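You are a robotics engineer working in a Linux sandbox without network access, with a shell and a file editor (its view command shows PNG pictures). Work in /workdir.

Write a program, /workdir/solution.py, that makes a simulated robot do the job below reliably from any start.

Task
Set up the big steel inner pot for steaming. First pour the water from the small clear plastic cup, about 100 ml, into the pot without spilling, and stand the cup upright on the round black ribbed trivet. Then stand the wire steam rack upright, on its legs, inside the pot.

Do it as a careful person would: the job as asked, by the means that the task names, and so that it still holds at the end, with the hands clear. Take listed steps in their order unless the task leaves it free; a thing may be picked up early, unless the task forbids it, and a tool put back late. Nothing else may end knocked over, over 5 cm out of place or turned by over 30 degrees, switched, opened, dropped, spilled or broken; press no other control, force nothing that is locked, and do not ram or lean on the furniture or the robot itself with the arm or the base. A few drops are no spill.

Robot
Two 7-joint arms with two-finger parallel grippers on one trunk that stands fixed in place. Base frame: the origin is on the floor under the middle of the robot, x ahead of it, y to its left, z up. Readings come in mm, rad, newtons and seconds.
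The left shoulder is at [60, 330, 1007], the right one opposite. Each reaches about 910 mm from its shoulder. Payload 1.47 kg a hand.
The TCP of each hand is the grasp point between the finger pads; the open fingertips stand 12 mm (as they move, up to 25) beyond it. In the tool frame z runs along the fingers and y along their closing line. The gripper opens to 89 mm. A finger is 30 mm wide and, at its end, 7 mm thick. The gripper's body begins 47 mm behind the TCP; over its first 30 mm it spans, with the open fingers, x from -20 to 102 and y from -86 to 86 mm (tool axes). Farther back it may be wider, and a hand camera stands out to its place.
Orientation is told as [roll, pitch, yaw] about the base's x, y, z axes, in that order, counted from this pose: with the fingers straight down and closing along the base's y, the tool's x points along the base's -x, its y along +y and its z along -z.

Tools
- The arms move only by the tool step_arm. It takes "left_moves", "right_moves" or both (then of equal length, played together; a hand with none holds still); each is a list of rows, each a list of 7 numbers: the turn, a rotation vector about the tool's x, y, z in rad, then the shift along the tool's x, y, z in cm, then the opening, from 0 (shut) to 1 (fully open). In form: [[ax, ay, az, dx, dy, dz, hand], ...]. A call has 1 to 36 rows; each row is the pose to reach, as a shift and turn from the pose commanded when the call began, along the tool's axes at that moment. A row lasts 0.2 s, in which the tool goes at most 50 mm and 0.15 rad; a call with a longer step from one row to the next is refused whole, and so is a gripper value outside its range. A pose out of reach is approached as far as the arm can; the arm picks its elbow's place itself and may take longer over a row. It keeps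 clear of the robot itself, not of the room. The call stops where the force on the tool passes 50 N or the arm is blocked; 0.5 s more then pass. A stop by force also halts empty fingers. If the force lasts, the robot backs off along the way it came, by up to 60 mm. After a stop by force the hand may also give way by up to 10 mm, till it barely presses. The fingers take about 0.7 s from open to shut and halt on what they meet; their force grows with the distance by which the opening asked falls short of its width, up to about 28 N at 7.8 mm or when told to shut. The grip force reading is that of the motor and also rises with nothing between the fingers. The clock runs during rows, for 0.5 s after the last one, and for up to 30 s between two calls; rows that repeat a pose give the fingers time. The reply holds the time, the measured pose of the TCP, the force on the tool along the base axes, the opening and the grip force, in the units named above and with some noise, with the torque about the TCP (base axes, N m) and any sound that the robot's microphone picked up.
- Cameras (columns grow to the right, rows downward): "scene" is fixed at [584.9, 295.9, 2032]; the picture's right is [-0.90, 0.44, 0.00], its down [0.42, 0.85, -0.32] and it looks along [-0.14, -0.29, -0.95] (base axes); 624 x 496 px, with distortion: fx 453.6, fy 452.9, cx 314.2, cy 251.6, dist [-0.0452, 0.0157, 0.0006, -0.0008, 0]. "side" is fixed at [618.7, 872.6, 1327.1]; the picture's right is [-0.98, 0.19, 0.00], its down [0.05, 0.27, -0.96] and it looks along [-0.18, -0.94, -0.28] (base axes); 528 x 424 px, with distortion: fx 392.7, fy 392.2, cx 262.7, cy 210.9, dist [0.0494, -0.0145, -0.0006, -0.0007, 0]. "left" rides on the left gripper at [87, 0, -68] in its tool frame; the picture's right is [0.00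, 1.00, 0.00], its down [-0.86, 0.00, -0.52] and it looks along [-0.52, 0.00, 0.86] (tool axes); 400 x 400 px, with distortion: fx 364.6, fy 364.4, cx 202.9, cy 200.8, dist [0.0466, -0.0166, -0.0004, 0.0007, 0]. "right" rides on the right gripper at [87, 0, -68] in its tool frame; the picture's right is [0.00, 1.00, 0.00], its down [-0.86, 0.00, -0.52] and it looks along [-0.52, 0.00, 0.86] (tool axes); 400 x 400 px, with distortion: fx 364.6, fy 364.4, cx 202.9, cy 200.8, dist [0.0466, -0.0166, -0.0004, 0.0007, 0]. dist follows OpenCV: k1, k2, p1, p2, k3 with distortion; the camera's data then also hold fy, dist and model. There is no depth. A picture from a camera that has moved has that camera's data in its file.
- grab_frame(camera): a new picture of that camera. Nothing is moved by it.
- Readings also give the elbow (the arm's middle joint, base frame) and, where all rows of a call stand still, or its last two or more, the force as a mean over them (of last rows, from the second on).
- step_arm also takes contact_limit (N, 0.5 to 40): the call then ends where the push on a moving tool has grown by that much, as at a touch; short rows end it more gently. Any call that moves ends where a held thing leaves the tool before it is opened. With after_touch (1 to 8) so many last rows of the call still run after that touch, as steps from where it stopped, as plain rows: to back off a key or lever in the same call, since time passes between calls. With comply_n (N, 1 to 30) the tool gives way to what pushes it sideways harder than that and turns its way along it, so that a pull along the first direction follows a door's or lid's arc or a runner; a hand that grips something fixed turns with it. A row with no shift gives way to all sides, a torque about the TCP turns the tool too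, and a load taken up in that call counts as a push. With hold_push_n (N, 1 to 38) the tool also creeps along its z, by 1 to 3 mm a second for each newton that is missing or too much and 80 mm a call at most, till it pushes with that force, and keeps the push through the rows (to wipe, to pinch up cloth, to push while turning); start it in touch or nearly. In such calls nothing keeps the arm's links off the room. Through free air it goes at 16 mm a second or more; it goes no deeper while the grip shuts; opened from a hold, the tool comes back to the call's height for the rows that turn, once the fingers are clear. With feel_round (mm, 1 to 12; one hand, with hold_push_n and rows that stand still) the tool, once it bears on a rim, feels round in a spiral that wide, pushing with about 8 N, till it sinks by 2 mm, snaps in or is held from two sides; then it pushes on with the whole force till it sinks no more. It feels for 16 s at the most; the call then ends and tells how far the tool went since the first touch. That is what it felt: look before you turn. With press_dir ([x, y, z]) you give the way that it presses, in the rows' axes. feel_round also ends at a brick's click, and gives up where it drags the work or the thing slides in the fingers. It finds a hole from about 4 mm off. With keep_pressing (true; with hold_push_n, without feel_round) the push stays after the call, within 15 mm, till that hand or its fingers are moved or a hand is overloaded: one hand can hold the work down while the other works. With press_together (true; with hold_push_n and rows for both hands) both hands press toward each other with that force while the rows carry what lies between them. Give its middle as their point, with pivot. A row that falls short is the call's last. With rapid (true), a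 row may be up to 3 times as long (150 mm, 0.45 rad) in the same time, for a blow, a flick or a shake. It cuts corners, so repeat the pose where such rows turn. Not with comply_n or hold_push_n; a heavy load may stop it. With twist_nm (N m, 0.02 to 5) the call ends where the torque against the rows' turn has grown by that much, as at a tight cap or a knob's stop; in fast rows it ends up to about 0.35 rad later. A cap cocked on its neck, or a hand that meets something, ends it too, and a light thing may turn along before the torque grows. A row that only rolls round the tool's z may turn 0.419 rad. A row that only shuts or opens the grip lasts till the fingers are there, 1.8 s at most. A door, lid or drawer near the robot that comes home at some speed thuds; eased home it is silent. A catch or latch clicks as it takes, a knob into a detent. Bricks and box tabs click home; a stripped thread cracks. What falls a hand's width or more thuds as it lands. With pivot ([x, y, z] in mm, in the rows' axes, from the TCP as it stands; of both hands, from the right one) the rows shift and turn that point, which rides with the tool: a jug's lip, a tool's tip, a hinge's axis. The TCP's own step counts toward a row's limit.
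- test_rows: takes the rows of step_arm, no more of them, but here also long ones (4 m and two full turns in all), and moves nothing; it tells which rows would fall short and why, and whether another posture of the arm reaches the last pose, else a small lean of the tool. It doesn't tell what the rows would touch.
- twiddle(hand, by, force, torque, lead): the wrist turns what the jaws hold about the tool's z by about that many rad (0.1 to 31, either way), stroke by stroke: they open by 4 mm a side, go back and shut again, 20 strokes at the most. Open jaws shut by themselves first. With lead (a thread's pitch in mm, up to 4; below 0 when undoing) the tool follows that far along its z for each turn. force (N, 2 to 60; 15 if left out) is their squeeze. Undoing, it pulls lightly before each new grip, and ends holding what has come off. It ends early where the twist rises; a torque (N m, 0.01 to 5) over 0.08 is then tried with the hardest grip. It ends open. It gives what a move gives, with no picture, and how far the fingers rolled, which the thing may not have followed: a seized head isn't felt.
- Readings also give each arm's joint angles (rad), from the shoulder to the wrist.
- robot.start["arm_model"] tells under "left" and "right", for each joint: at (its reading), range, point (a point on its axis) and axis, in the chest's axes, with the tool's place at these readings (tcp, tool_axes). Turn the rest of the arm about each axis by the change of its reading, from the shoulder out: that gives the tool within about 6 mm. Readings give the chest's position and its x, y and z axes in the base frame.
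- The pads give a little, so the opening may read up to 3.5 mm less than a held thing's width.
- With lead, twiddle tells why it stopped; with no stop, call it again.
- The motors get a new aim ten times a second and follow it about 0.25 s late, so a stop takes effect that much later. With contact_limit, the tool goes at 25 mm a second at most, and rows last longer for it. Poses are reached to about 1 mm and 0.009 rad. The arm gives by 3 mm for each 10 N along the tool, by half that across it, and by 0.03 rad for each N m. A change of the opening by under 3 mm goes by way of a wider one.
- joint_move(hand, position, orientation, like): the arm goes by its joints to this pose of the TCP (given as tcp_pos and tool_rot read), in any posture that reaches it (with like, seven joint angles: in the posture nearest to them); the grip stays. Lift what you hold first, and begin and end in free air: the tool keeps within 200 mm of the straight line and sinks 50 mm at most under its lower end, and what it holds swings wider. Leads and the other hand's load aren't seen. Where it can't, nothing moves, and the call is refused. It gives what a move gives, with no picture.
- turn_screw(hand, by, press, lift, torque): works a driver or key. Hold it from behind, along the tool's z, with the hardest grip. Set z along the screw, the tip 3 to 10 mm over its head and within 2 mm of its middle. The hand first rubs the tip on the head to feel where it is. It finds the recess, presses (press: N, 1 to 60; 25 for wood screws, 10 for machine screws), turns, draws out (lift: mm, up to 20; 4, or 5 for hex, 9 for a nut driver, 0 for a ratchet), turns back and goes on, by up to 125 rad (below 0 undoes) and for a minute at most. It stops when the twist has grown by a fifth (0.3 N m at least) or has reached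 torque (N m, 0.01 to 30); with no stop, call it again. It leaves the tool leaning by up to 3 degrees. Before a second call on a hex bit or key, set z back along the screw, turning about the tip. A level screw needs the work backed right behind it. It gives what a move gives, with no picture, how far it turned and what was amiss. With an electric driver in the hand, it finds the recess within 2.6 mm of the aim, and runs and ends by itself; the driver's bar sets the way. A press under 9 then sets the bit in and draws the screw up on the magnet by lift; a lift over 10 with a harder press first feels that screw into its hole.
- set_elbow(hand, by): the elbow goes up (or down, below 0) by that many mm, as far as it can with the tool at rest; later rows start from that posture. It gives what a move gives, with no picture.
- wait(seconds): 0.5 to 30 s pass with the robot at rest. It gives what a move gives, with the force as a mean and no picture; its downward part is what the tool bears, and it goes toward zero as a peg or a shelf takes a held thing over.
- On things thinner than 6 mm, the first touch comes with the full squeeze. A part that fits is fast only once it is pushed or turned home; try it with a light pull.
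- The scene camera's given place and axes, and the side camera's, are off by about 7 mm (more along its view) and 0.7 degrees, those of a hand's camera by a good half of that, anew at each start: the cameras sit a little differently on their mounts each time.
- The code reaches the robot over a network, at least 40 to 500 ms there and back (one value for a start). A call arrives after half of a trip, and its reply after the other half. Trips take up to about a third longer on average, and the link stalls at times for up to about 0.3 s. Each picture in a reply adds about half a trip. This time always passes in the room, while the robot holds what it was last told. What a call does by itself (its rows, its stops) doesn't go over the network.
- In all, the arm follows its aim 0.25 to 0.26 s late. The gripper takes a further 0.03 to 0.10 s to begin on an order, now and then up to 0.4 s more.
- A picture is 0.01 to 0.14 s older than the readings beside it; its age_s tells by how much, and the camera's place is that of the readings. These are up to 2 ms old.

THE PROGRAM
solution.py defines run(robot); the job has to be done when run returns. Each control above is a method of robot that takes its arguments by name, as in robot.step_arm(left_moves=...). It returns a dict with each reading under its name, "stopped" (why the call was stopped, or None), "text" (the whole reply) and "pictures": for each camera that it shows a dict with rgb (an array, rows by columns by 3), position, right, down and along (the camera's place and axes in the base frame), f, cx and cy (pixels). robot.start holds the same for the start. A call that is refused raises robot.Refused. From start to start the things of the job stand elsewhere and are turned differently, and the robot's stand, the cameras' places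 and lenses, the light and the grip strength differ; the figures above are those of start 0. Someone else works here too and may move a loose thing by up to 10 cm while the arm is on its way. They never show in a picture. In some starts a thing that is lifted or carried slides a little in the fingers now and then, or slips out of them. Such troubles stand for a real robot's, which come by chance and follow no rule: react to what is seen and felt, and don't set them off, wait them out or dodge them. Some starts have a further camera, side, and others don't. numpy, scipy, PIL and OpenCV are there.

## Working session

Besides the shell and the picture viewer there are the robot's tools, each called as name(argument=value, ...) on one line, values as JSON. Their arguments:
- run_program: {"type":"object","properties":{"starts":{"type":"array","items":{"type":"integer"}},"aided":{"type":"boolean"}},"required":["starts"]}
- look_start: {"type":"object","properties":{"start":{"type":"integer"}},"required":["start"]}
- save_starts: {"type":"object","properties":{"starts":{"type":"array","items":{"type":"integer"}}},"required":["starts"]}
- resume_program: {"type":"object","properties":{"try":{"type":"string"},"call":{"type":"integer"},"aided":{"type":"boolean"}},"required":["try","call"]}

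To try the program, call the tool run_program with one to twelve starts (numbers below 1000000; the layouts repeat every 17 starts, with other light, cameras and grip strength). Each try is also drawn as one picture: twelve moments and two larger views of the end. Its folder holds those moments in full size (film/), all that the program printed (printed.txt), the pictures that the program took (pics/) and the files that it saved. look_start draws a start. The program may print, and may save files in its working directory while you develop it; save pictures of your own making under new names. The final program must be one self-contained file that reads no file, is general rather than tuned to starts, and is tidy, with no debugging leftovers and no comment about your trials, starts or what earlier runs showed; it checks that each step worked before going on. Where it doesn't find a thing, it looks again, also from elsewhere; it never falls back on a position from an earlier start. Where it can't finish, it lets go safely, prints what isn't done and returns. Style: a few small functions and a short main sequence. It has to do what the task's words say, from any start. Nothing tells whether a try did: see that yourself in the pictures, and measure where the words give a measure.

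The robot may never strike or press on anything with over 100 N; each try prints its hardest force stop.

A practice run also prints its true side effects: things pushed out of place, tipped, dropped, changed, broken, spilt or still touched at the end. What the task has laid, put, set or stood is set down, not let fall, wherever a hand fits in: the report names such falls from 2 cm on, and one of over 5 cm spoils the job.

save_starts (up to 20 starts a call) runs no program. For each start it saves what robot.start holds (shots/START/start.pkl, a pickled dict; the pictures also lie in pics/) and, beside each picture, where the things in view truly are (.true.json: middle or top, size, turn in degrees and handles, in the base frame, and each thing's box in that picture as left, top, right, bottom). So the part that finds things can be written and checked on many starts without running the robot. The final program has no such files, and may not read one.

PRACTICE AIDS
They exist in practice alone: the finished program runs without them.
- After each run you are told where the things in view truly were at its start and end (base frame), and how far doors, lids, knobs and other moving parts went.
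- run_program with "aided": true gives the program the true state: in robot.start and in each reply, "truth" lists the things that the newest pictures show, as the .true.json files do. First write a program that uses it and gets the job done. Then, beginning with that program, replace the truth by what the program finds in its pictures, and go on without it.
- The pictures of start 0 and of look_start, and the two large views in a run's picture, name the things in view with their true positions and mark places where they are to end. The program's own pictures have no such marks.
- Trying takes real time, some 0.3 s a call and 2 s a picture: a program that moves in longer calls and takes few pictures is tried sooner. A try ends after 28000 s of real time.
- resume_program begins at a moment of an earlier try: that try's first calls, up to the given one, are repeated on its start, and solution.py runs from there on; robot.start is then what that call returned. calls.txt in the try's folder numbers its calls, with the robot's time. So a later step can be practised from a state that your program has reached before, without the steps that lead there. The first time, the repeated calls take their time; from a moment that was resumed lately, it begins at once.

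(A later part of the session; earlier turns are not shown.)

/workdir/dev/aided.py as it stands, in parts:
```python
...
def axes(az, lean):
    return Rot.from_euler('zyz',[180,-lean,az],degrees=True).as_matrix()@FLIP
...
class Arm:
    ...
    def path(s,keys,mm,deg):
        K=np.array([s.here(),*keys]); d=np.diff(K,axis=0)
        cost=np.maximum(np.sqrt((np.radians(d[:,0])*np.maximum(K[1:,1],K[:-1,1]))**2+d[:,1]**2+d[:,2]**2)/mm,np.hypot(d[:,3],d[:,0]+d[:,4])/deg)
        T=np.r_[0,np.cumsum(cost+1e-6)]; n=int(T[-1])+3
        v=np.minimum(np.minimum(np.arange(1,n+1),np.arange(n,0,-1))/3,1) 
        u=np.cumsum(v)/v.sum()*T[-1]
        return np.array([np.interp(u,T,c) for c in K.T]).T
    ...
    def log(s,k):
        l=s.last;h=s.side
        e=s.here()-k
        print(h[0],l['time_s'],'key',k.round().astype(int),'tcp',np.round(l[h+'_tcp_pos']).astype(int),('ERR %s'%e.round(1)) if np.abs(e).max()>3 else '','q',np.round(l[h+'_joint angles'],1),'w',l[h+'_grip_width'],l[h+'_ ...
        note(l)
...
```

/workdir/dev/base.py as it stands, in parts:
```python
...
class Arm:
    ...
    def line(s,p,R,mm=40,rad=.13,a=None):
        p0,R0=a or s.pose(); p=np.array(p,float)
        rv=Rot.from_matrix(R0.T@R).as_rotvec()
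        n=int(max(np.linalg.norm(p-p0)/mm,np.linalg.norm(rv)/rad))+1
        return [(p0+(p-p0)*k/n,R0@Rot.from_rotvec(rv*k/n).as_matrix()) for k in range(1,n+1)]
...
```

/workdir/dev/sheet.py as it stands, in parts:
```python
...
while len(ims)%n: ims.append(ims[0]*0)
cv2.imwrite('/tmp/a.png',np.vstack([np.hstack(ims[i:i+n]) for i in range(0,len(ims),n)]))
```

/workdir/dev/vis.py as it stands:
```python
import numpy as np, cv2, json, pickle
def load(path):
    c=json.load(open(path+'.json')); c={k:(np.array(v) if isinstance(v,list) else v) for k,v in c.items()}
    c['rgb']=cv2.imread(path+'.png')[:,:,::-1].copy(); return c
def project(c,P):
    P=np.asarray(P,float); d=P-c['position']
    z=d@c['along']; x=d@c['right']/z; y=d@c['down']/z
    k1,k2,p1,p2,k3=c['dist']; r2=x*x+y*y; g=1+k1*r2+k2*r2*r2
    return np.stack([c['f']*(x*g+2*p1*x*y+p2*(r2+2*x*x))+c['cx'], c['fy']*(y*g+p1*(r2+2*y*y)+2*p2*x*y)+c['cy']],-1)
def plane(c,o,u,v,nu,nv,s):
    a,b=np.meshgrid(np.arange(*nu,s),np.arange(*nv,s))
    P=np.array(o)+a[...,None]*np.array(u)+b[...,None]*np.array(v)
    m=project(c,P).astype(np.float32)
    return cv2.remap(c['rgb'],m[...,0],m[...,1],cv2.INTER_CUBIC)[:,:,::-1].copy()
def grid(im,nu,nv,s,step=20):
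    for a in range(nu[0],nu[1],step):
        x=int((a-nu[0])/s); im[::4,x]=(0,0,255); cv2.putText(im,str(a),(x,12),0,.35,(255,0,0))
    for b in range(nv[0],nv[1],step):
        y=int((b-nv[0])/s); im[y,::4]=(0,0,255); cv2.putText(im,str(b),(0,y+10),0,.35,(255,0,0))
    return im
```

run_program(starts=[4,5,6,9,10,11,12,13,14,15,17,18], aided=true)

```text
start 4: the program ran to its end; ended at 185 s after 89 calls; force stops 0; side effects: none; picture: runs/005_start4/film.png
truly, at the start (base frame, mm): rice cup middle [458.0, 311.0, 940.0], turned -145.0 degrees; inner pot middle [600.0, -30.0, 992.0], turned -90.0 degrees; trivet middle [643.0, 218.0, 919.0], turned 109.0 degrees; steam rack middle [439.0, -425.0, 935.0], turned 132.0 degrees; inner pot top [600.0, -30.0, 914.0], turned -90.0 degrees
truly, at the end (base frame, mm): rice cup middle [640.0, 217.0, 958.0], turned -159.0 degrees; inner pot middle [600.0, -30.0, 992.0], turned -90.0 degrees; trivet middle [643.0, 218.0, 919.0], turned 109.0 degrees; steam rack middle [600.0, -31.0, 939.0], turned -151.0 degrees; inner pot top [600.0, -30.0, 914.0], turned -90.0 degrees
truly, parts that move: top drawer unit drawer slides from 0 (shut) to 475 (open) mm: 0 at the start, 0 to 0 on the way, 0 at the end; second drawer unit drawer slides from 0 (shut) to 475 (open) mm: 0 at the start, 0 to 0 on the way, 0 at the end; plus key slides from 0 (shut) to 2 (open) mm: -0 at the start, -0 to -0 on the way, -0 at the end; minus key slides from 0 (shut) to 2 (open) mm: -0 at the start, -0 to -0 on the way, -0 at the end; steam key slides from 0 (shut) to 2 (open) mm: -0 at the start, -0 to -0 on the way, -0 at the end; meat key slides from 0 (shut) to 2 (open) mm: -0 at the start, -0 to -0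 on the way, -0 at the end; rice key slides from 0 (shut) to 2 (open) mm: -0 at the start, -0 to -0 on the way, -0 at the end; warm key slides from 0 (shut) to 2 (open) mm: -0 at the start, -0 to -0 on the way, -0 at the end

start 5: the program ran to its end; ended at 151 s after 89 calls; force stops 0; side effects: none; picture: runs/005_start5/film.png
truly, at the start (base frame, mm): rice cup middle [498.0, 352.0, 940.0], turned 83.0 degrees; inner pot middle [594.0, -65.0, 992.0], turned -176.0 degrees; trivet middle [620.0, 190.0, 919.0], turned -90.0 degrees; steam rack middle [422.0, -411.0, 935.0], turned 108.0 degrees; inner pot top [594.0, -65.0, 914.0], turned -176.0 degrees
truly, at the end (base frame, mm): rice cup middle [619.0, 191.0, 958.0], turned 66.0 degrees; inner pot middle [594.0, -65.0, 992.0], turned -176.0 degrees; trivet middle [620.0, 190.0, 919.0], turned -90.0 degrees; steam rack middle [596.0, -65.0, 939.0], turned -153.0 degrees; inner pot top [594.0, -65.0, 914.0], turned -176.0 degrees
truly, parts that move: top drawer unit drawer slides from 0 (shut) to 475 (open) mm: 0 at the start, 0 to 0 on the way, 0 at the end; second drawer unit drawer slides from 0 (shut) to 475 (open) mm: 0 at the start, 0 to 0 on the way, 0 at the end; plus key slides from 0 (shut) to 2 (open) mm: -0 at the start, -0 to -0 on the way, -0 at the end; minus key slides from 0 (shut) to 2 (open) mm: -0 at the start, -0 to -0 on the way, -0 at the end; steam key slides from 0 (shut) to 2 (open) mm: -0 at the start, -0 to -0 on the way, -0 at the end; meat key slides from 0 (shut) to 2 (open) mm: -0 at the start, -0 to -0 on the way, -0 at the end; rice key slides from 0 (shut) to 2 (open) mm: -0 at the start, -0 to -0 on the way, -0 at the end; warm key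 slides from 0 (shut) to 2 (open) mm: -0 at the start, -0 to -0 on the way, -0 at the end

start 6: the program ran to its end; ended at 151 s after 89 calls; force stops 0; side effects: none; picture: runs/005_start6/film.png
truly, at the start (base frame, mm): rice cup middle [314.0, -40.0, 940.0], turned 57.0 degrees; inner pot middle [545.0, -53.0, 992.0], turned -90.0 degrees; trivet middle [606.0, 188.0, 919.0], turned 94.0 degrees; steam rack middle [336.0, -426.0, 935.0], turned -148.0 degrees; inner pot top [545.0, -53.0, 914.0], turned -90.0 degrees
truly, at the end (base frame, mm): rice cup middle [608.0, 188.0, 958.0], turned 98.0 degrees; inner pot middle [545.0, -53.0, 992.0], turned -90.0 degrees; trivet middle [606.0, 188.0, 919.0], turned 94.0 degrees; steam rack middle [545.0, -52.0, 939.0], turned -150.0 degrees; inner pot top [545.0, -53.0, 914.0], turned -90.0 degrees; glass lid middle [360.0, 550.0, 935.0], turned -90.0 degrees
truly, parts that move: plus key slides from 0 (shut) to 2 (open) mm: -0 at the start, -0 to -0 on the way, -0 at the end; steam key slides from 0 (shut) to 2 (open) mm: -0 at the start, -0 to -0 on the way, -0 at the end; meat key slides from 0 (shut) to 2 (open) mm: -0 at the start, -0 to -0 on the way, -0 at the end; warm key slides from 0 (shut) to 2 (open) mm: -0 at the start, -0 to -0 on the way, -0 at the end; slow key slides from 0 (shut) to 2 (open) mm: -0 at the start, -0 to -0 on the way, -0 at the end; rice key slides from 0 (shut) to 2 (open) mm: -0 at the start, -0 to -0 on the way, -0 at the end; minus key slides from 0 (shut) to 2 (open) mm: -0 at the start, -0 to -0 on the way, -0 at the end; sear key slides from 0 (shut) to 2 (open) mm: -0 at the start, -0 to -0 on the way, -0 at the end

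start 9: the program ran to its end; ended at 152 s after 89 calls; force stops 0; side effects: none; picture: runs/005_start9/film.png
truly, at the start (base frame, mm): rice cup middle [425.0, 307.0, 940.0], turned 75.0 degrees; inner pot middle [600.0, -80.0, 992.0], turned -90.0 degrees; trivet middle [618.0, 162.0, 919.0], turned -77.0 degrees; steam rack middle [413.0, -440.0, 935.0], turned -160.0 degrees; inner pot top [600.0, -80.0, 914.0], turned -90.0 degrees
truly, at the end (base frame, mm): rice cup middle [617.0, 164.0, 958.0], turned 61.0 degrees; inner pot middle [600.0, -80.0, 992.0], turned -90.0 degrees; trivet middle [618.0, 162.0, 919.0], turned -77.0 degrees; steam rack middle [600.0, -81.0, 939.0], turned -155.0 degrees; inner pot top [600.0, -80.0, 914.0], turned -90.0 degrees
truly, parts that move: top drawer unit drawer slides from 0 (shut) to 475 (open) mm: 0 at the start, 0 to 0 on the way, 0 at the end; second drawer unit drawer slides from 0 (shut) to 475 (open) mm: 0 at the start, 0 to 0 on the way, 0 at the end; plus key slides from 0 (shut) to 2 (open) mm: -0 at the start, -0 to -0 on the way, -0 at the end; minus key slides from 0 (shut) to 2 (open) mm: -0 at the start, -0 to -0 on the way, -0 at the end; steam key slides from 0 (shut) to 2 (open) mm: -0 at the start, -0 to -0 on the way, -0 at the end; meat key slides from 0 (shut) to 2 (open) mm: -0 at the start, -0 to -0 on the way, -0 at the end; rice key slides from 0 (shut) to 2 (open) mm: -0 at the start, -0 to -0 on the way, -0 at the end; warm key slides from 0 (shut) to 2 (open) mm: -0 at the start, -0 to -0 on the way, -0 at the end

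start 10: the program ran to its end; ended at 191 s after 89 calls; force stops 0; side effects: none; picture: runs/005_start10/film.png
truly, at the start (base frame, mm): rice cup middle [396.0, 182.0, 940.0], turned -159.0 degrees; inner pot middle [600.0, 20.0, 992.0], turned -90.0 degrees; trivet middle [650.0, 261.0, 919.0], turned 80.0 degrees; steam rack middle [441.0, -350.0, 935.0], turned -155.0 degrees; inner pot top [600.0, 20.0, 914.0], turned -90.0 degrees
truly, at the end (base frame, mm): rice cup middle [651.0, 261.0, 958.0], turned -136.0 degrees; inner pot middle [600.0, 20.0, 992.0], turned -90.0 degrees; trivet middle [650.0, 261.0, 919.0], turned 80.0 degrees; steam rack middle [598.0, 23.0, 939.0], turned -148.0 degrees; inner pot top [600.0, 20.0, 914.0], turned -90.0 degrees
truly, parts that move: top drawer unit drawer slides from 0 (shut) to 475 (open) mm: 0 at the start, 0 to 0 on the way, 0 at the end; minus key slides from 0 (shut) to 2 (open) mm: -0 at the start, -0 to -0 on the way, -0 at the end; rice key slides from 0 (shut) to 2 (open) mm: -0 at the start, -0 to -0 on the way, -0 at the end; second drawer unit drawer slides from 0 (shut) to 475 (open) mm: 0 at the start, 0 to 0 on the way, 0 at the end; plus key slides from 0 (shut) to 2 (open) mm: -0 at the start, -0 to -0 on the way, -0 at the end; steam key slides from 0 (shut) to 2 (open) mm: -0 at the start, -0 to -0 on the way, -0 at the end; meat key slides from 0 (shut) to 2 (open) mm: -0 at the start, -0 to -0 on the way, -0 at the end; warm key slides from 0 (shut) to 2 (open) mm: -0 at the start, -0 to -0 on the way, -0 at the end

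start 11: the program ran to its end; ended at 168 s after 89 calls; force stops 0; side effects: steam rack was dropped, not set down; steam rack was let fall 7 cm into its place; picture: runs/005_start11/film.png
truly, at the start (base frame, mm): rice cup middle [456.0, 337.0, 940.0], turned -118.0 degrees; inner pot middle [650.0, -30.0, 992.0], turned -90.0 degrees; trivet middle [715.0, 237.0, 919.0], turned -1.0 degrees; steam rack middle [472.0, -382.0, 935.0], turned 38.0 degrees; inner pot top [650.0, -30.0, 914.0], turned -90.0 degrees
truly, at the end (base frame, mm): rice cup middle [715.0, 237.0, 958.0], turned -133.0 degrees; inner pot middle [650.0, -30.0, 992.0], turned -90.0 degrees; trivet middle [715.0, 237.0, 919.0], turned -1.0 degrees; steam rack middle [492.0, -344.0, 935.0], turned 50.0 degrees; inner pot top [650.0, -30.0, 914.0], turned -90.0 degrees
truly, parts that move: top drawer unit drawer slides from 0 (shut) to 475 (open) mm: 0 at the start, 0 to 0 on the way, 0 at the end; second drawer unit drawer slides from 0 (shut) to 475 (open) mm: 0 at the start, 0 to 0 on the way, 0 at the end; plus key slides from 0 (shut) to 2 (open) mm: -0 at the start, -0 to -0 on the way, -0 at the end; minus key slides from 0 (shut) to 2 (open) mm: -0 at the start, -0 to -0 on the way, -0 at the end; steam key slides from 0 (shut) to 2 (open) mm: -0 at the start, -0 to -0 on the way, -0 at the end; meat key slides from 0 (shut) to 2 (open) mm: -0 at the start, -0 to -0 on the way, -0 at the end; rice key slides from 0 (shut) to 2 (open) mm: -0 at the start, -0 to -0 on the way, -0 at the end; warm key slides from 0 (shut) to 2 (open) mm: -0 at the start, -0 to -0 on the way, -0 at the end

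start 12: the program ran to its end; ended at 189 s after 89 calls; force stops 0; side effects: none; picture: runs/005_start12/film.png
truly, at the start (base frame, mm): rice cup middle [400.0, 35.0, 940.0], turned -44.0 degrees; inner pot middle [600.0, -80.0, 992.0], turned -90.0 degrees; trivet middle [666.0, 160.0, 919.0], turned 178.0 degrees; steam rack middle [453.0, -488.0, 935.0], turned 98.0 degrees; inner pot top [600.0, -80.0, 914.0], turned -90.0 degrees
truly, at the end (base frame, mm): rice cup middle [666.0, 161.0, 958.0], turned -18.0 degrees; inner pot middle [600.0, -80.0, 992.0], turned -90.0 degrees; trivet middle [666.0, 160.0, 919.0], turned 178.0 degrees; steam rack middle [600.0, -79.0, 939.0], turned -155.0 degrees; inner pot top [600.0, -80.0, 914.0], turned -90.0 degrees
truly, parts that move: top drawer unit drawer slides from 0 (shut) to 475 (open) mm: 0 at the start, 0 to 0 on the way, 0 at the end; minus key slides from 0 (shut) to 2 (open) mm: -0 at the start, -0 to -0 on the way, -0 at the end; rice key slides from 0 (shut) to 2 (open) mm: -0 at the start, -0 to -0 on the way, -0 at the end; meat key slides from 0 (shut) to 2 (open) mm: -0 at the start, -0 to -0 on the way, -0 at the end; sear key slides from 0 (shut) to 2 (open) mm: -0 at the start, -0 to -0 on the way, -0 at the end; slow key slides from 0 (shut) to 2 (open) mm: -0 at the start, -0 to -0 on the way, -0 at the end; second drawer unit drawer slides from 0 (shut) to 475 (open) mm: 0 at the start, 0 to 0 on the way, 0 at the end; cancel key slides from 0 (shut) to 2 (open) mm: -0 at the start, -0 to -0 on the way, -0 at the end

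start 13: the program ran to its end; ended at 155 s after 89 calls; force stops 0; side effects: none; picture: runs/005_start13/film.png
truly, at the start (base frame, mm): rice cup middle [484.0, 323.0, 940.0], turned 137.0 degrees; inner pot middle [650.0, -30.0, 992.0], turned -90.0 degrees; trivet middle [670.0, 240.0, 919.0], turned -90.0 degrees; steam rack middle [501.0, -386.0, 935.0], turned -163.0 degrees; inner pot top [650.0, -30.0, 914.0], turned -90.0 degrees
truly, at the end (base frame, mm): rice cup middle [671.0, 239.0, 958.0], turned 130.0 degrees; inner pot middle [650.0, -30.0, 992.0], turned -90.0 degrees; trivet middle [670.0, 240.0, 919.0], turned -90.0 degrees; steam rack middle [651.0, -31.0, 939.0], turned -152.0 degrees; inner pot top [650.0, -30.0, 914.0], turned -90.0 degrees
truly, parts that move: top drawer unit drawer slides from 0 (shut) to 475 (open) mm: 0 at the start, 0 to 0 on the way, 0 at the end; second drawer unit drawer slides from 0 (shut) to 475 (open) mm: 0 at the start, 0 to 0 on the way, 0 at the end; plus key slides from 0 (shut) to 2 (open) mm: -0 at the start, -0 to -0 on the way, -0 at the end; minus key slides from 0 (shut) to 2 (open) mm: -0 at the start, -0 to -0 on the way, -0 at the end; steam key slides from 0 (shut) to 2 (open) mm: -0 at the start, -0 to -0 on the way, -0 at the end; meat key slides from 0 (shut) to 2 (open) mm: -0 at the start, -0 to -0 on the way, -0 at the end; rice key slides from 0 (shut) to 2 (open) mm: -0 at the start, -0 to -0 on the way, -0 at the end; warm key slides from 0 (shut) to 2 (open) mm: -0 at the start, -0 to -0 on the way, -0 at the end

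start 14: the program ran to its end; ended at 155 s after 89 calls; force stops 0; side effects: none; picture: runs/005_start14/film.png
truly, at the start (base frame, mm): rice cup middle [443.0, 59.0, 940.0], turned -138.0 degrees; inner pot middle [650.0, -30.0, 992.0], turned -90.0 degrees; trivet middle [670.0, 218.0, 919.0], turned -90.0 degrees; steam rack middle [504.0, -374.0, 935.0], turned -80.0 degrees; inner pot top [650.0, -30.0, 914.0], turned -90.0 degrees
truly, at the end (base frame, mm): rice cup middle [670.0, 219.0, 958.0], turned -113.0 degrees; inner pot middle [650.0, -30.0, 992.0], turned -90.0 degrees; trivet middle [670.0, 218.0, 919.0], turned -90.0 degrees; steam rack middle [647.0, -32.0, 939.0], turned 26.0 degrees; inner pot top [650.0, -30.0, 914.0], turned -90.0 degrees
truly, parts that move: top drawer unit drawer slides from 0 (shut) to 475 (open) mm: 0 at the start, 0 to 0 on the way, 0 at the end; minus key slides from 0 (shut) to 2 (open) mm: -0 at the start, -0 to -0 on the way, -0 at the end; second drawer unit drawer slides from 0 (shut) to 475 (open) mm: 0 at the start, 0 to 0 on the way, 0 at the end; rice key slides from 0 (shut) to 2 (open) mm: -0 at the start, -0 to -0 on the way, -0 at the end; meat key slides from 0 (shut) to 2 (open) mm: -0 at the start, -0 to -0 on the way, -0 at the end; sear key slides from 0 (shut) to 2 (open) mm: -0 at the start, -0 to -0 on the way, -0 at the end; slow key slides from 0 (shut) to 2 (open) mm: -0 at the start, -0 to -0 on the way, -0 at the end; cancel key slides from 0 (shut) to 2 (open) mm: -0 at the start, -0 to -0 on the way, -0 at the end

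start 15: the program ran to its end; ended at 156 s after 89 calls; force stops 0; side effects: none; picture: runs/005_start15/film.png
truly, at the start (base frame, mm): rice cup middle [418.0, 424.0, 940.0], turned 173.0 degrees; inner pot middle [658.0, -29.0, 992.0], turned -178.0 degrees; trivet middle [648.0, 227.0, 919.0], turned 2.0 degrees; steam rack middle [454.0, -313.0, 935.0], turned -179.0 degrees; inner pot top [658.0, -29.0, 914.0], turned -178.0 degrees
truly, at the end (base frame, mm): rice cup middle [648.0, 226.0, 958.0], turned 148.0 degrees; inner pot middle [658.0, -29.0, 992.0], turned -178.0 degrees; trivet middle [648.0, 227.0, 919.0], turned 2.0 degrees; steam rack middle [658.0, -29.0, 939.0], turned -153.0 degrees; inner pot top [658.0, -29.0, 914.0], turned -178.0 degrees
truly, parts that move: top drawer unit drawer slides from 0 (shut) to 475 (open) mm: 0 at the start, 0 to 0 on the way, 0 at the end; second drawer unit drawer slides from 0 (shut) to 475 (open) mm: 0 at the start, 0 to 0 on the way, 0 at the end; plus key slides from 0 (shut) to 2 (open) mm: -0 at the start, -0 to -0 on the way, -0 at the end; minus key slides from 0 (shut) to 2 (open) mm: -0 at the start, -0 to -0 on the way, -0 at the end; steam key slides from 0 (shut) to 2 (open) mm: -0 at the start, -0 to -0 on the way, -0 at the end; meat key slides from 0 (shut) to 2 (open) mm: -0 at the start, -0 to -0 on the way, -0 at the end; rice key slides from 0 (shut) to 2 (open) mm: -0 at the start, -0 to -0 on the way, -0 at the end; warm key slides from 0 (shut) to 2 (open) mm: -0 at the start, -0 to -0 on the way, -0 at the end

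start 17: the program ran to its end; ended at 187 s after 89 calls; force stops 0; side effects: none; picture: runs/005_start17/film.png
truly, at the start (base frame, mm): rice cup middle [446.0, 200.0, 940.0], turned 62.0 degrees; inner pot middle [650.0, 20.0, 992.0], turned -90.0 degrees; trivet middle [670.0, 290.0, 919.0], turned -90.0 degrees; steam rack middle [465.0, -321.0, 935.0], turned 127.0 degrees; inner pot top [650.0, 20.0, 914.0], turned -90.0 degrees
truly, at the end (base frame, mm): rice cup middle [671.0, 292.0, 958.0], turned 77.0 degrees; inner pot middle [650.0, 20.0, 992.0], turned -90.0 degrees; trivet middle [670.0, 290.0, 919.0], turned -90.0 degrees; steam rack middle [651.0, 19.0, 939.0], turned -149.0 degrees; inner pot top [650.0, 20.0, 914.0], turned -90.0 degrees
truly, parts that move: top drawer unit drawer slides from 0 (shut) to 475 (open) mm: 0 at the start, 0 to 0 on the way, 0 at the end; second drawer unit drawer slides from 0 (shut) to 475 (open) mm: 0 at the start, 0 to 0 on the way, 0 at the end; plus key slides from 0 (shut) to 2 (open) mm: -0 at the start, -0 to -0 on the way, -0 at the end; minus key slides from 0 (shut) to 2 (open) mm: -0 at the start, -0 to -0 on the way, -0 at the end; steam key slides from 0 (shut) to 2 (open) mm: -0 at the start, -0 to -0 on the way, -0 at the end; meat key slides from 0 (shut) to 2 (open) mm: -0 at the start, -0 to -0 on the way, -0 at the end; rice key slides from 0 (shut) to 2 (open) mm: -0 at the start, -0 to -0 on the way, -0 at the end; warm key slides from 0 (shut) to 2 (open) mm: -0 at the start, -0 to -0 on the way, -0 at the end

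start 18: the program ran to its end; ended at 151 s after 90 calls; force stops 0; side effects: none; picture: runs/005_start18/film.png
truly, at the start (base frame, mm): rice cup middle [471.0, 254.0, 940.0], turned -81.0 degrees; inner pot middle [719.0, 9.0, 992.0], turned 89.0 degrees; trivet middle [670.0, 240.0, 919.0], turned -90.0 degrees; steam rack middle [514.0, -428.0, 935.0], turned 175.0 degrees; inner pot top [719.0, 9.0, 914.0], turned 89.0 degrees
truly, at the end (base frame, mm): rice cup middle [670.0, 240.0, 958.0], turned -79.0 degrees; inner pot middle [719.0, 9.0, 992.0], turned 89.0 degrees; trivet middle [670.0, 240.0, 919.0], turned -90.0 degrees; steam rack middle [720.0, 10.0, 939.0], turned -153.0 degrees; inner pot top [719.0, 9.0, 914.0], turned 89.0 degrees
truly, parts that move: top drawer unit drawer slides from 0 (shut) to 475 (open) mm: 0 at the start, 0 to 0 on the way, 0 at the end; second drawer unit drawer slides from 0 (shut) to 475 (open) mm: 0 at the start, 0 to 0 on the way, 0 at the end; minus key slides from 0 (shut) to 2 (open) mm: -0 at the start, -0 to -0 on the way, -0 at the end; plus key slides from 0 (shut) to 2 (open) mm: -0 at the start, -0 to -0 on the way, -0 at the end; rice key slides from 0 (shut) to 2 (open) mm: -0 at the start, -0 to -0 on the way, -0 at the end; meat key slides from 0 (shut) to 2 (open) mm: -0 at the start, -0 to -0 on the way, -0 at the end; steam key slides from 0 (shut) to 2 (open) mm: -0 at the start, -0 to -0 on the way, -0 at the end; sear key slides from 0 (shut) to 2 (open) mm: -0 at the start, -0 to -0 on the way, -0 at the end
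```

```bash
cd /workdir; sed -n '/# rack3/,$p' runs/005_start11/printed.txt | cut -c1-170 | head -30; cat > dev/inhand.py <<'E'
import pickle,sys,glob,numpy as np
from scipy.spatial.transform import Rotation as Rot
for f in sorted(glob.glob(f'runs/{sys.argv[1]}*/shots.pkl')):
    S=pickle.load(open(f,'rb')); o=[]
    for tag,c,p,T,A in S:
        if c not in A: continue
        n='rice cup' if tag in('cup6','cup7','pour0','pour2','pour3','pour4','triv1') else 'steam rack' if tag in('rack6','pot0','pot1') else None
        if n:
            (q,R),w=A[c]; o.append('%s %s/%d w%.0f'%(tag,','.join(map(str,(R.T@(T[n]['centre']-q)).round().astype(int))),T[n]['tilt'],w))
    print(f.split('/')[1][4:],' | '.join(o))
E
python3 dev/inhand.py 00; grep -h -E 'ERR|reach' runs/005*/printed.txt | grep -v -E ' 945 | 950 ' | cut -c1-170; grep -h mean runs/005_start{4,5,6,9}/printed.txt
```

```text
  # rack3
r 117.3 key [ -7 415 958  15  45] tcp [ 472 -382  958]  q [ 0.2 -0.3 -0.4  2.4  0.1  0.8 -0.9] w 82.0 0.0
  # rack4
   mean [-0.09, -0.11, -0.08] [0.01, 0.04, -0.01]
r 122.0 key [ -7 416 959  15  45] tcp [ 472 -382  959]  q [ 0.2 -0.3 -0.4  2.4  0.1  0.8 -0.9] w 69.7 27.2
  # rack5
r 124.1 key [ -7 415 983  15  45] tcp [ 471 -382  982]  q [ 0.2 -0.3 -0.4  2.4  0.1  0.9 -0.9] w 69.7 27.0
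      > steam rack [471.0, -382.0, 958.0] 38.0 0
   mean [-0.12, 0.02, -0.78] [-0.02, 0.04, 0.01]
  # rack6
STOP stopped in row 9 (right hand): the held thing left the tool; the commanded pose is now the
r 129.7 key [  -7  415 1200   15   45] tcp [ 473 -382 1145] ERR [  0.    0.6 -54.6   0.6  -0. ] q [ 0.2 -0.4 -0.4  1.9  0.1  1.4 -0.8] w 0.0 22.0
      > steam rack [492.0, -344.0, 935.0] 50.0 0
r 134.6 key [  27  642 1260   45    0] tcp [ 634  -38 1254] ERR [-0.   1.9 -5.5 -0.4 -0.1] q [ 0.5  0.1 -0.   1.5  0.   0.8  0. ] w 0.0 21.1
  # pot0
r 137.6 key [  27  662 1180   19    0] tcp [ 649  -31 1180]  q [ 0.5  0.5 -0.   0.8  0.   1.5 -0. ] w 0.0 21.2
r 138.9 key [  27  662 1180   19    0] tcp [ 650  -30 1180]  q [ 0.5  0.5 -0.   0.8  0.   1.5 -0. ] w 0.0 22.4
  # pot1
  # pot1
r 152.6 key [ 27 662 950  15   0] tcp [650 -31 951]  q [ 0.5  0.5 -0.1  1.5  0.   0.9 -0. ] w 0.0 21.9
  # pot2
r 154.5 key [ 27 661 951  15   0] tcp [650 -30 950]  q [ 0.5  0.5 -0.1  1.5  0.   0.9 -0. ] w 82.0 0.1
r 158.0 key [  27  662 1180   19    0] tcp [ 651  -29 1180]  q [ 0.5  0.6 -0.   0.7  0.   1.5 -0. ] w 82.0 0.1
  # pot3
r 160.4 key [  27  642 1260   45    0] tcp [ 633  -39 1260]  q [ 0.5  0.1 -0.   1.5  0.   0.8 -0. ] w 82.0 0.1
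  # pot4
r 167.8 key [ -75  280 1300    0    0] tcp [ 130 -599 1302]  q [-0.2 -0.5 -0.6  1.3 -0.3  2.2  0.4] w 82.0 0.0
  # end
                                                                                                                                                                          
start0 cup6 0,0,8/0 w68 | cup7 0,1,10/2 w68 | pour0 -1,1,11/2 w68 | pour2 0,1,10/60 w68 | pour3 0,1,10/101 w68 | pour4 -1,1,-1/1 w66 | triv1 -1,0,-2/1 w66 | rack6 27,17,48/0 w37 | pot0 27,17,47/31 w37 | pot1 27,16,47/8 w37
start1 cup6 -3,0,8/0 w70 | cup7 -2,0,8/0 w70 | pour0 -3,0,8/0 w70 | pour2 -2,0,8/60 w70 | pour3 -3,0,7/100 w70 | pour4 -3,0,8/1 w70 | triv1 -2,0,8/0 w70 | rack6 -5,0,23/0 w69 | pot0 -5,0,23/30 w69 | pot1 -4,1,22/18 w69
start16 cup6 -2,0,8/0 w69 | cup7 -2,0,8/0 w69 | pour0 -2,0,8/1 w69 | pour2 -2,0,8/60 w69 | pour3 -1,0,8/100 w69 | pour4 -2,0,8/0 w69 | triv1 -2,1,7/0 w69 | rack6 -6,-1,24/1 w70 | pot0 -5,0,23/30 w70 | pot1 -6,0,24/4 w70
start2 cup6 -4,32,45/0 w8 | cup7 -4,30,48/5 w7 | pour0 -4,29,48/5 w7 | pour2 -4,29,48/59 w7 | pour3 -4,29,48/99 w7 | pour4 -3,29,48/6 w7 | triv1 -4,30,47/4 w7 | rack6 -5,0,23/1 w70 | pot0 -5,0,23/30 w70 | pot1 -4,0,23/0 w70
start3 cup6 -2,0,7/1 w70 | cup7 -1,0,9/1 w70 | pour0 -2,0,7/2 w69 | pour2 -2,1,7/62 w69 | pour3 -2,0,7/102 w69 | pour4 -2,0,2/1 w67 | triv1 -2,0,2/2 w67 | rack6 -7,0,20/0 w69 | pot0 -6,0,20/30 w69 | pot1 -7,0,21/0 w69
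start7 cup6 -1,0,8/0 w69 | cup7 -1,0,7/0 w69 | pour0 -1,0,7/0 w69 | pour2 0,0,8/60 w69 | pour3 0,1,7/100 w69 | pour4 0,0,8/0 w69 | triv1 0,0,8/0 w69 | rack6 -7,0,23/0 w70 | pot0 -6,0,23/30 w70 | pot1 -6,0,24/0 w70
start8 cup6 1,0,7/0 w70 | cup7 1,-1,8/1 w70 | pour0 1,0,8/1 w70 | pour2 1,0,7/60 w70 | pour3 1,0,7/100 w70 | pour4 1,0,8/0 w70 | triv1 1,0,7/0 w70 | rack6 -7,0,23/1 w70 | pot0 -7,-1,23/29 w70 | pot1 -7,0,23/0 w70
start10 cup6 -2,-1,8/0 w70 | cup7 -1,-1,7/1 w70 | pour0 -1,1,5/4 w68 | pour2 -1,0,5/64 w68 | pour3 -1,0,-3/105 w66 | pour4 -2,0,-2/6 w66 | triv1 0,-1,-3/5 w66 | rack6 -6,0,21/0 w70 | pot0 -7,-1,21/31 w70 | pot1 -8,-3,21/7 w69
start11 cup6 -1,0,9/1 w70 | cup7 -1,0,9/0 w70 | pour0 -1,0,9/0 w70 | pour2 -1,-1,9/60 w70 | pour3 -1,0,5/100 w69 | pour4 -1,0,5/0 w69 | triv1 -1,0,6/0 w69 | rack6 -6,0,23/0 w70 | pot0 -413,208,42/0 w0 | pot1 -348,207,140/0 w0
start12 cup6 -1,0,10/1 w69 | cup7 -1,-1,10/1 w69 | pour0 -1,-1,11/1 w69 | pour2 -1,-1,10/60 w69 | pour3 -1,-1,10/100 w69 | pour4 -1,-1,10/1 w69 | triv1 -1,-1,10/1 w69 | rack6 -6,0,22/0 w70 | pot0 -6,0,22/30 w70 | pot1 -6,0,21/0 w70
start13 cup6 -1,0,8/1 w70 | cup7 0,-1,7/0 w70 | pour0 -1,0,7/0 w70 | pour2 -1,1,9/60 w70 | pour3 -1,0,8/100 w70 | pour4 0,0,8/1 w70 | triv1 -1,0,8/1 w70 | rack6 -6,0,22/0 w69 | pot0 -6,0,21/30 w69 | pot1 -6,0,22/4 w69
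start14 cup6 -1,0,8/0 w68 | cup7 -1,0,8/0 w68 | pour0 -2,1,8/0 w68 | pour2 -1,1,8/60 w68 | pour3 -1,0,7/100 w68 | pour4 -1,0,8/0 w68 | triv1 -1,0,5/1 w68 | rack6 -6,0,24/1 w70 | pot0 -9,-4,25/34 w68 | pot1 -9,-5,25/13 w68
start15 cup6 -1,0,8/0 w69 | cup7 -1,0,8/0 w69 | pour0 -1,-1,8/0 w69 | pour2 0,0,8/60 w69 | pour3 0,0,8/100 w69 | pour4 -1,0,8/0 w69 | triv1 -1,0,8/0 w69 | rack6 -7,0,24/0 w69 | pot0 -6,0,24/30 w69 | pot1 -5,0,24/5 w69
start17 cup6 0,0,8/0 w69 | cup7 0,0,8/0 w69 | pour0 0,0,8/0 w69 | pour2 1,-1,7/60 w69 | pour3 0,0,8/100 w69 | pour4 0,0,8/0 w69 | triv1 -4,0,-3/8 w66 | rack6 -5,0,22/1 w70 | pot0 -7,3,23/32 w69 | pot1 -7,3,23/12 w69
start18 cup6 -1,0,7/0 w69 | cup7 -1,0,7/0 w69 | pour0 -1,0,7/0 w69 | pour2 -1,0,7/59 w70 | pour3 -1,0,7/100 w70 | pour4 -1,0,8/0 w70 | triv1 -1,0,8/0 w70 | rack6 -5,0,23/0 w70 | pot0 -5,0,23/30 w70 | pot1 -5,0,23/18 w70
start4 cup6 -2,0,9/0 w70 | cup7 -1,0,8/0 w70 | pour0 -2,0,8/0 w70 | pour2 -2,0,8/60 w70 | pour3 -2,0,2/101 w68 | pour4 -2,0,2/1 w68 | triv1 -2,0,2/1 w68 | rack6 -7,2,25/4 w70 | pot0 -6,2,25/32 w70 | pot1 -7,2,25/4 w70
start5 cup6 -1,1,8/0 w69 | cup7 -1,0,8/0 w69 | pour0 -2,0,8/0 w69 | pour2 -2,0,8/60 w70 | pour3 -2,0,9/100 w70 | pour4 -2,0,8/0 w70 | triv1 -2,0,8/0 w70 | rack6 -6,-1,23/0 w70 | pot0 -6,0,23/30 w70 | pot1 -6,0,23/0 w70
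start6 cup6 0,0,7/0 w70 | cup7 1,0,7/0 w70 | pour0 0,1,8/0 w70 | pour2 0,0,8/60 w70 | pour3 0,0,7/100 w70 | pour4 0,0,7/0 w70 | triv1 0,0,8/0 w70 | rack6 -6,0,22/0 w69 | pot0 -5,0,22/30 w69 | pot1 -6,0,23/0 w69
start9 cup6 0,0,8/0 w68 | cup7 -1,0,8/0 w68 | pour0 1,0,1/4 w67 | pour2 -1,-1,-2/63 w66 | pour3 -1,0,-3/103 w66 | pour4 -1,0,-3/4 w66 | triv1 -1,0,-3/3 w66 | rack6 -6,0,23/0 w70 | pot0 -6,0,23/30 w70 | pot1 -6,0,22/0 w70
l 24.6 key [ -24  337 1200   25    0] tcp [ 365  195 1201] ERR [-0.  -3.7  1.1  0.2 -0.3] q [ 0.3 -0.8  0.1  2.2  0.1  1.3 -0.1] w 88.9 0.0
l 97.3 key [  -7  594 1000    8    0] tcp [648 260 997] ERR [-0.1 -2.2 -3.1  0.  -0. ] q [ 0.3  0.3 -0.3  1.6  0.1  1.1 -0.1] w 65.6 25.9
r 129.7 key [  -7  415 1200   15   45] tcp [ 473 -382 1145] ERR [  0.    0.6 -54.6   0.6  -0. ] q [ 0.2 -0.4 -0.4  1.9  0.1  1.4 -0.8] w 0.0 22.0
r 134.6 key [  27  642 1260   45    0] tcp [ 634  -38 1254] ERR [-0.   1.9 -5.5 -0.4 -0.1] q [ 0.5  0.1 -0.   1.5  0.   0.8  0. ] w 0.0 21.1
r 187.9 key [ -75  280 1300    0    0] tcp [ 135 -604 1297] ERR [ 0.3  3.6 -3.2 -0.3  0. ] q [-0.5 -0.4 -0.5  1.4 -0.2  2.1  0.3] w 82.3 0.0
l 22.3 key [  -1  394 1200   25    0] tcp [ 452  321 1196] ERR [-0.4 -2.2 -3.5 -0.2  0.2] q [ 0.1 -0.6 -0.1  2.1 -0.1  1.2  0. ] w 88.7 0.0
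r 155.2 key [ -75  280 1300    0    0] tcp [ 135 -603 1300] ERR [ 0.4  3.2 -0.1  0.1  0.1] q [-0.3 -0.4 -0.5  1.3 -0.3  2.2  0.3] w 82.3 0.0
l 49.2 key [ -31  619 1160    8    0] tcp [ 587   12 1160] ERR [-0.1 -3.7  0.3  0.  -0.3] q [ 0.4  0.5  0.2  0.8 -0.1  1.7  0. ] w 68.9 25.1
r 120.1 key [  27  721 1260   45    0] tcp [ 703   -2 1263] ERR [-0.2  0.7  3.3  0.3  0. ] q [ 0.4  0.4  0.2  1.  -0.1  0.9  0. ] w 69.7 27.7
l 112.5 key [  75  280 1300    0    0] tcp [ 133  597 1299] ERR [-0.3 -3.4 -0.9  0.3  0.3] q [-0.6 -0.4 -0.4  1.4 -0.2  2.1  0.2] w 89.0 0.0
l 75.8 key [ -14  577 1160    8    0] tcp [ 621  190 1163] ERR [-0.   0.8  3.3  0.1 -0.2] q [ 0.2  0.3  0.1  1.1 -0.   1.6  0. ] w 69.5 24.2
   mean [0.07, -0.09, -0.08] [0.01, 0.0, 0.02]
   mean [0.08, 0.03, -1.02] [-0.02, 0.01, 0.02]
   mean [-0.13, -0.08, -0.27] [0.01, 0.04, -0.01]
   mean [-0.05, 0.06, -0.05] [-0.01, 0.01, 0.0]
   mean [0.02, -0.12, -0.12] [-0.01, 0.02, 0.0]
   mean [0.23, -0.1, -0.94] [-0.04, -0.03, 0.02]
   mean [-0.17, -0.09, -0.08] [0.02, 0.0, -0.01]
   mean [0.01, -0.03, -1.03] [-0.02, 0.01, 0.01]
   mean [-0.11, -0.08, -0.14] [0.0, 0.0, -0.02]
   mean [0.04, -0.07, -0.22] [0.03, -0.01, 0.02]
   mean [-0.07, 0.09, -0.04] [0.04, 0.0, 0.02]
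   mean [-0.01, -0.06, -0.87] [0.01, 0.01, 0.02]
   mean [-0.12, -0.01, 0.03] [-0.01, 0.0, 0.02]
   mean [0.02, 0.13, -1.26] [-0.01, -0.03, -0.01]
   mean [0.01, -0.06, 0.06] [0.01, 0.01, -0.01]
   mean [0.03, 0.03, -0.18] [0.01, 0.02, 0.05]
   mean [-0.06, 0.01, 0.04] [0.03, -0.02, 0.01]
   mean [0.05, 0.18, -0.93] [0.0, 0.03, 0.0]
   mean [-0.1, 0.02, -0.12] [0.03, 0.04, 0.0]
   mean [-0.09, 0.01, -1.23] [-0.01, 0.0, 0.05]
   mean [-0.17, 0.03, -0.27] [-0.03, 0.02, 0.02]
   mean [-0.04, 0.21, -0.17] [-0.02, 0.02, -0.02]
   mean [-0.08, -0.07, 0.01] [-0.02, 0.04, 0.03]
   mean [0.03, -0.28, -0.97] [0.0, -0.01, 0.01]
```

```bash
cd /workdir; cat > dev/data.py <<'E'
import pickle,glob,numpy as np
def shots(pat='00'):
    for f in sorted(glob.glob(f'/workdir/runs/{pat}*/shots.pkl')):
        run=f.split('/')[3]
        for tag,c,p,T,A in pickle.load(open(f,'rb')):
            yield run,tag,c,p,T,A
E
python3 - <<'E'
import sys; sys.path.insert(0,'dev')
from vis import *; from data import *
want={('005_start5','pot0'):('inner pot',1075,135),('005_start5','pot1'):('inner pot',914,135),('005_start5','pour0'):('inner pot',914,135),('005_start5','triv0'):('trivet',928,105),('005_start5','cup2'):('rice cup',970,50),('005_start5','pot3'):('inner pot',962,135)}
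ims=[]
for run,tag,c,p,T,A in shots('005_start5'):
    if (run,tag) in want and c!='scene':
        n,z,h=want.pop((run,tag)); s=h/300
        m=plane(p,[*T[n]['centre'][:2],z],[1,0,0],[0,-1,0],(-h,h),(-h,h),s)[:600,:600].copy()
        ims.append(grid(m,(-h//10*10+10,h),(-h//10*10+10,h),s,20) if 0 else m)
        for r in range(-h//10*10+10,h,10):
            x=int((r+h)/s); cv2.line(m,(x,295),(x,305),(0,0,255)); 
            if r%20==0: cv2.putText(m,str(r),(x-10,320),0,.35,(0,0,255))
        cv2.putText(m,f'{tag} z{z}',(3,18),0,.6,(0,0,255),2)
cv2.imwrite('/tmp/a.png',np.vstack([np.hstack(ims[:3]),np.hstack(ims[3:])]))
E
```

```text
(no output)
```

View /tmp/a.png

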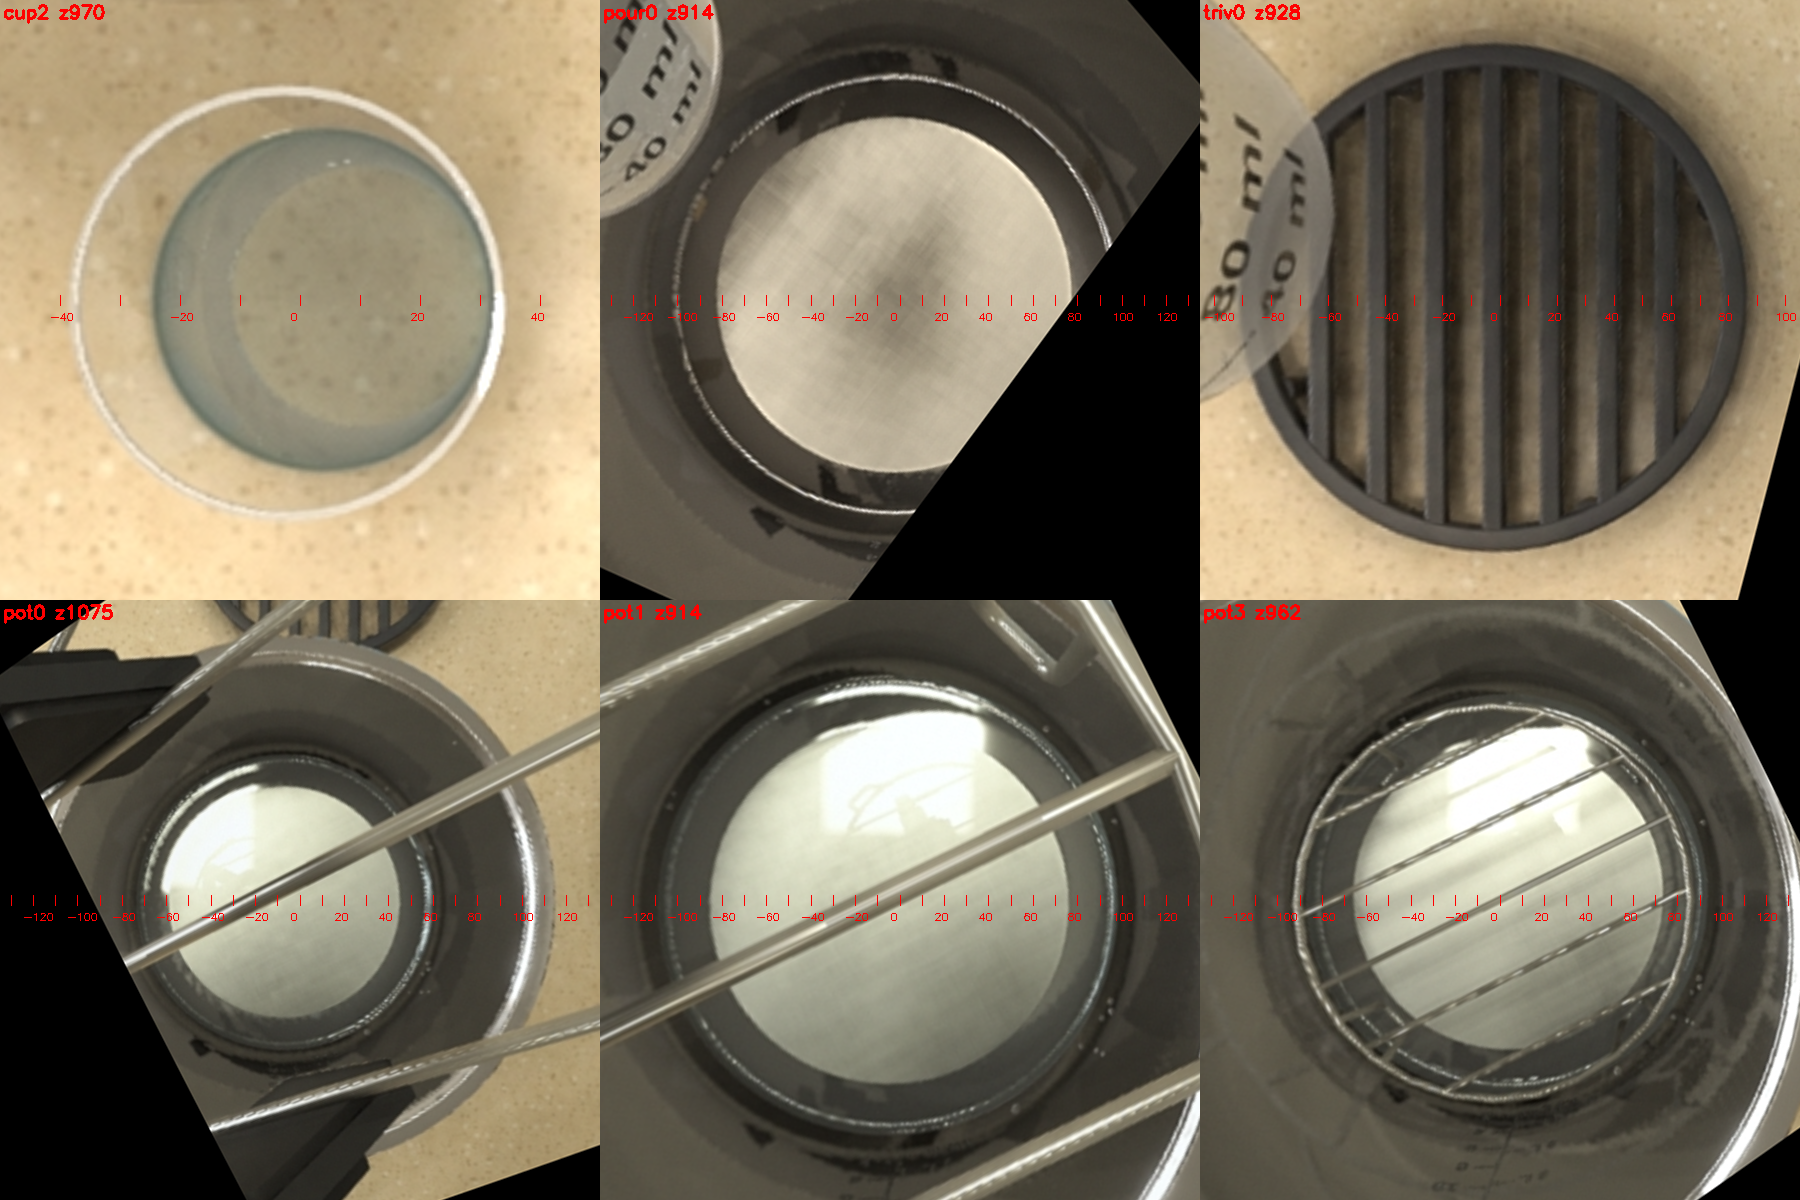

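```bash
cd /workdir; cat > dev/per.py <<'E'
import numpy as np, cv2
COUNTER=910.
class View:
    def __init__(s,pic,k=3.):
        s.pic=pic; s.eye=np.array(pic['position'],float)
        s.axes=np.array([pic['right'],pic['down'],pic['along']],float)
        s.rgb=pic['rgb'].astype(np.float32)
        im=cv2.GaussianBlur(np.log(s.rgb+30),(0,0),0.7)
        g=cv2.Sobel(im,-1,1,0)+1j*cv2.Sobel(im,-1,0,1)
        power=(abs(g)**2).sum(2)
        f=(g*g).sum(2)/(power+k*k*np.quantile(power,.4))
        s.field=np.dstack([f.real,f.imag,np.ones_like(power)]).astype(np.float32)
        s.cache={}
    def pixels(s,P):
        d=(np.asarray(P,np.float32)-s.eye.astype(np.float32))@s.axes.T.astype(np.float32)
        z=np.maximum(d[...,2],1e-3); x=np.clip(d[...,0]/z,-1.5,1.5); y=np.clip(d[...,1]/z,-1.5,1.5)
        r2=x*x+y*y; k1,k2=map(float,s.pic['dist'][:2]); g=1+k1*r2+k2*r2*r2
        return s.pic['f']*x*g+s.pic['cx'], s.pic['fy']*y*g+s.pic['cy']
    def sample(s,img,u,v):
        return cv2.remap(img,u.astype(np.float32),v.astype(np.float32),cv2.INTER_LINEAR)
    def score(s,P,blur):
        """P: (n, m, 2, 3) short segments"""
        if blur not in s.cache: s.cache[blur]=cv2.GaussianBlur(s.field,(0,0),blur)
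        u,v=s.pixels(P)
        du=u[...,1]-u[...,0]; dv=v[...,1]-v[...,0]
        f=s.sample(s.cache[blur],u.mean(-1),v.mean(-1))
        a=-(f[...,0]*(du*du-dv*dv)+f[...,1]*2*du*dv)/(du*du+dv*dv+1e-9)
        return a.sum(1)/np.maximum(f[...,2].sum(1),.5*a.shape[1])
def circle(r,z,n=48):
    a=np.linspace(0,2*np.pi,n,endpoint=False)[:,None]+[-.01,.01]
    return np.stack([r*np.cos(a),r*np.sin(a),z+0*a],-1)
E
cat > dev/radii.py <<'E'
import sys; sys.path.insert(0,'dev')
from per import *; from data import *
cfg={'inner pot':(['pot0','pot1','pot4','pour0'],80,914,np.arange(70,130,1.),np.arange(900,1090,4.)),
     'trivet':(['triv0','triv1','triv3'],89,925,np.arange(70,100,.5),np.arange(905,945,2.)),
     'rice cup':(['cup1','cup2','cup3'],35.5,969,np.arange(22,42,.3),np.arange(900,985,2.))}
acc={n:0 for n in cfg}; cnt={n:0 for n in cfg}
for run,tag,c,p,T,A in shots('005'):
    for n,(tags,r0,z0,R,Z) in cfg.items():
        if tag in tags and c!='scene':
            V=View(p); g=np.mgrid[-9:9.1:.5,-9:9.1:.5,0:1].reshape(3,-1).T+[*T[n]['centre'][:2],0]
            c0=g[V.score(circle(r0,z0)+g[:,None,None],1.).argmax()]
            P=np.array([circle(r,z)+c0 for z in Z for r in R])
            acc[n]=acc[n]+V.score(P,1.).reshape(len(Z),len(R)); cnt[n]+=1
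from scipy.ndimage import maximum_filter
for n,(tags,r0,z0,R,Z) in cfg.items():
    a=acc[n]/cnt[n]; pk=np.argwhere((a==maximum_filter(a,5))&(a>.25))
    print(n,[(round(float(R[j]),1),float(Z[i]),round(float(a[i,j]),2)) for i,j in pk])
E
python3 dev/radii.py
```

```text
inner pot [(102.0, 908.0, 0.65), (80.0, 916.0, 0.69), (109.0, 920.0, 0.47), (90.0, 968.0, 0.56), (77.0, 972.0, 0.35), (128.0, 1020.0, 0.34), (125.0, 1028.0, 0.34), (122.0, 1036.0, 0.34), (119.0, 1044.0, 0.34), (129.0, 1052.0, 0.27), (107.0, 1076.0, 0.4), (104.0, 1084.0, 0.39)]
trivet [(89.5, 925.0, 0.61), (81.0, 943.0, 0.37)]
rice cup [(29.8, 918.0, 0.44), (32.8, 948.0, 0.74), (35.5, 970.0, 0.74)]
```

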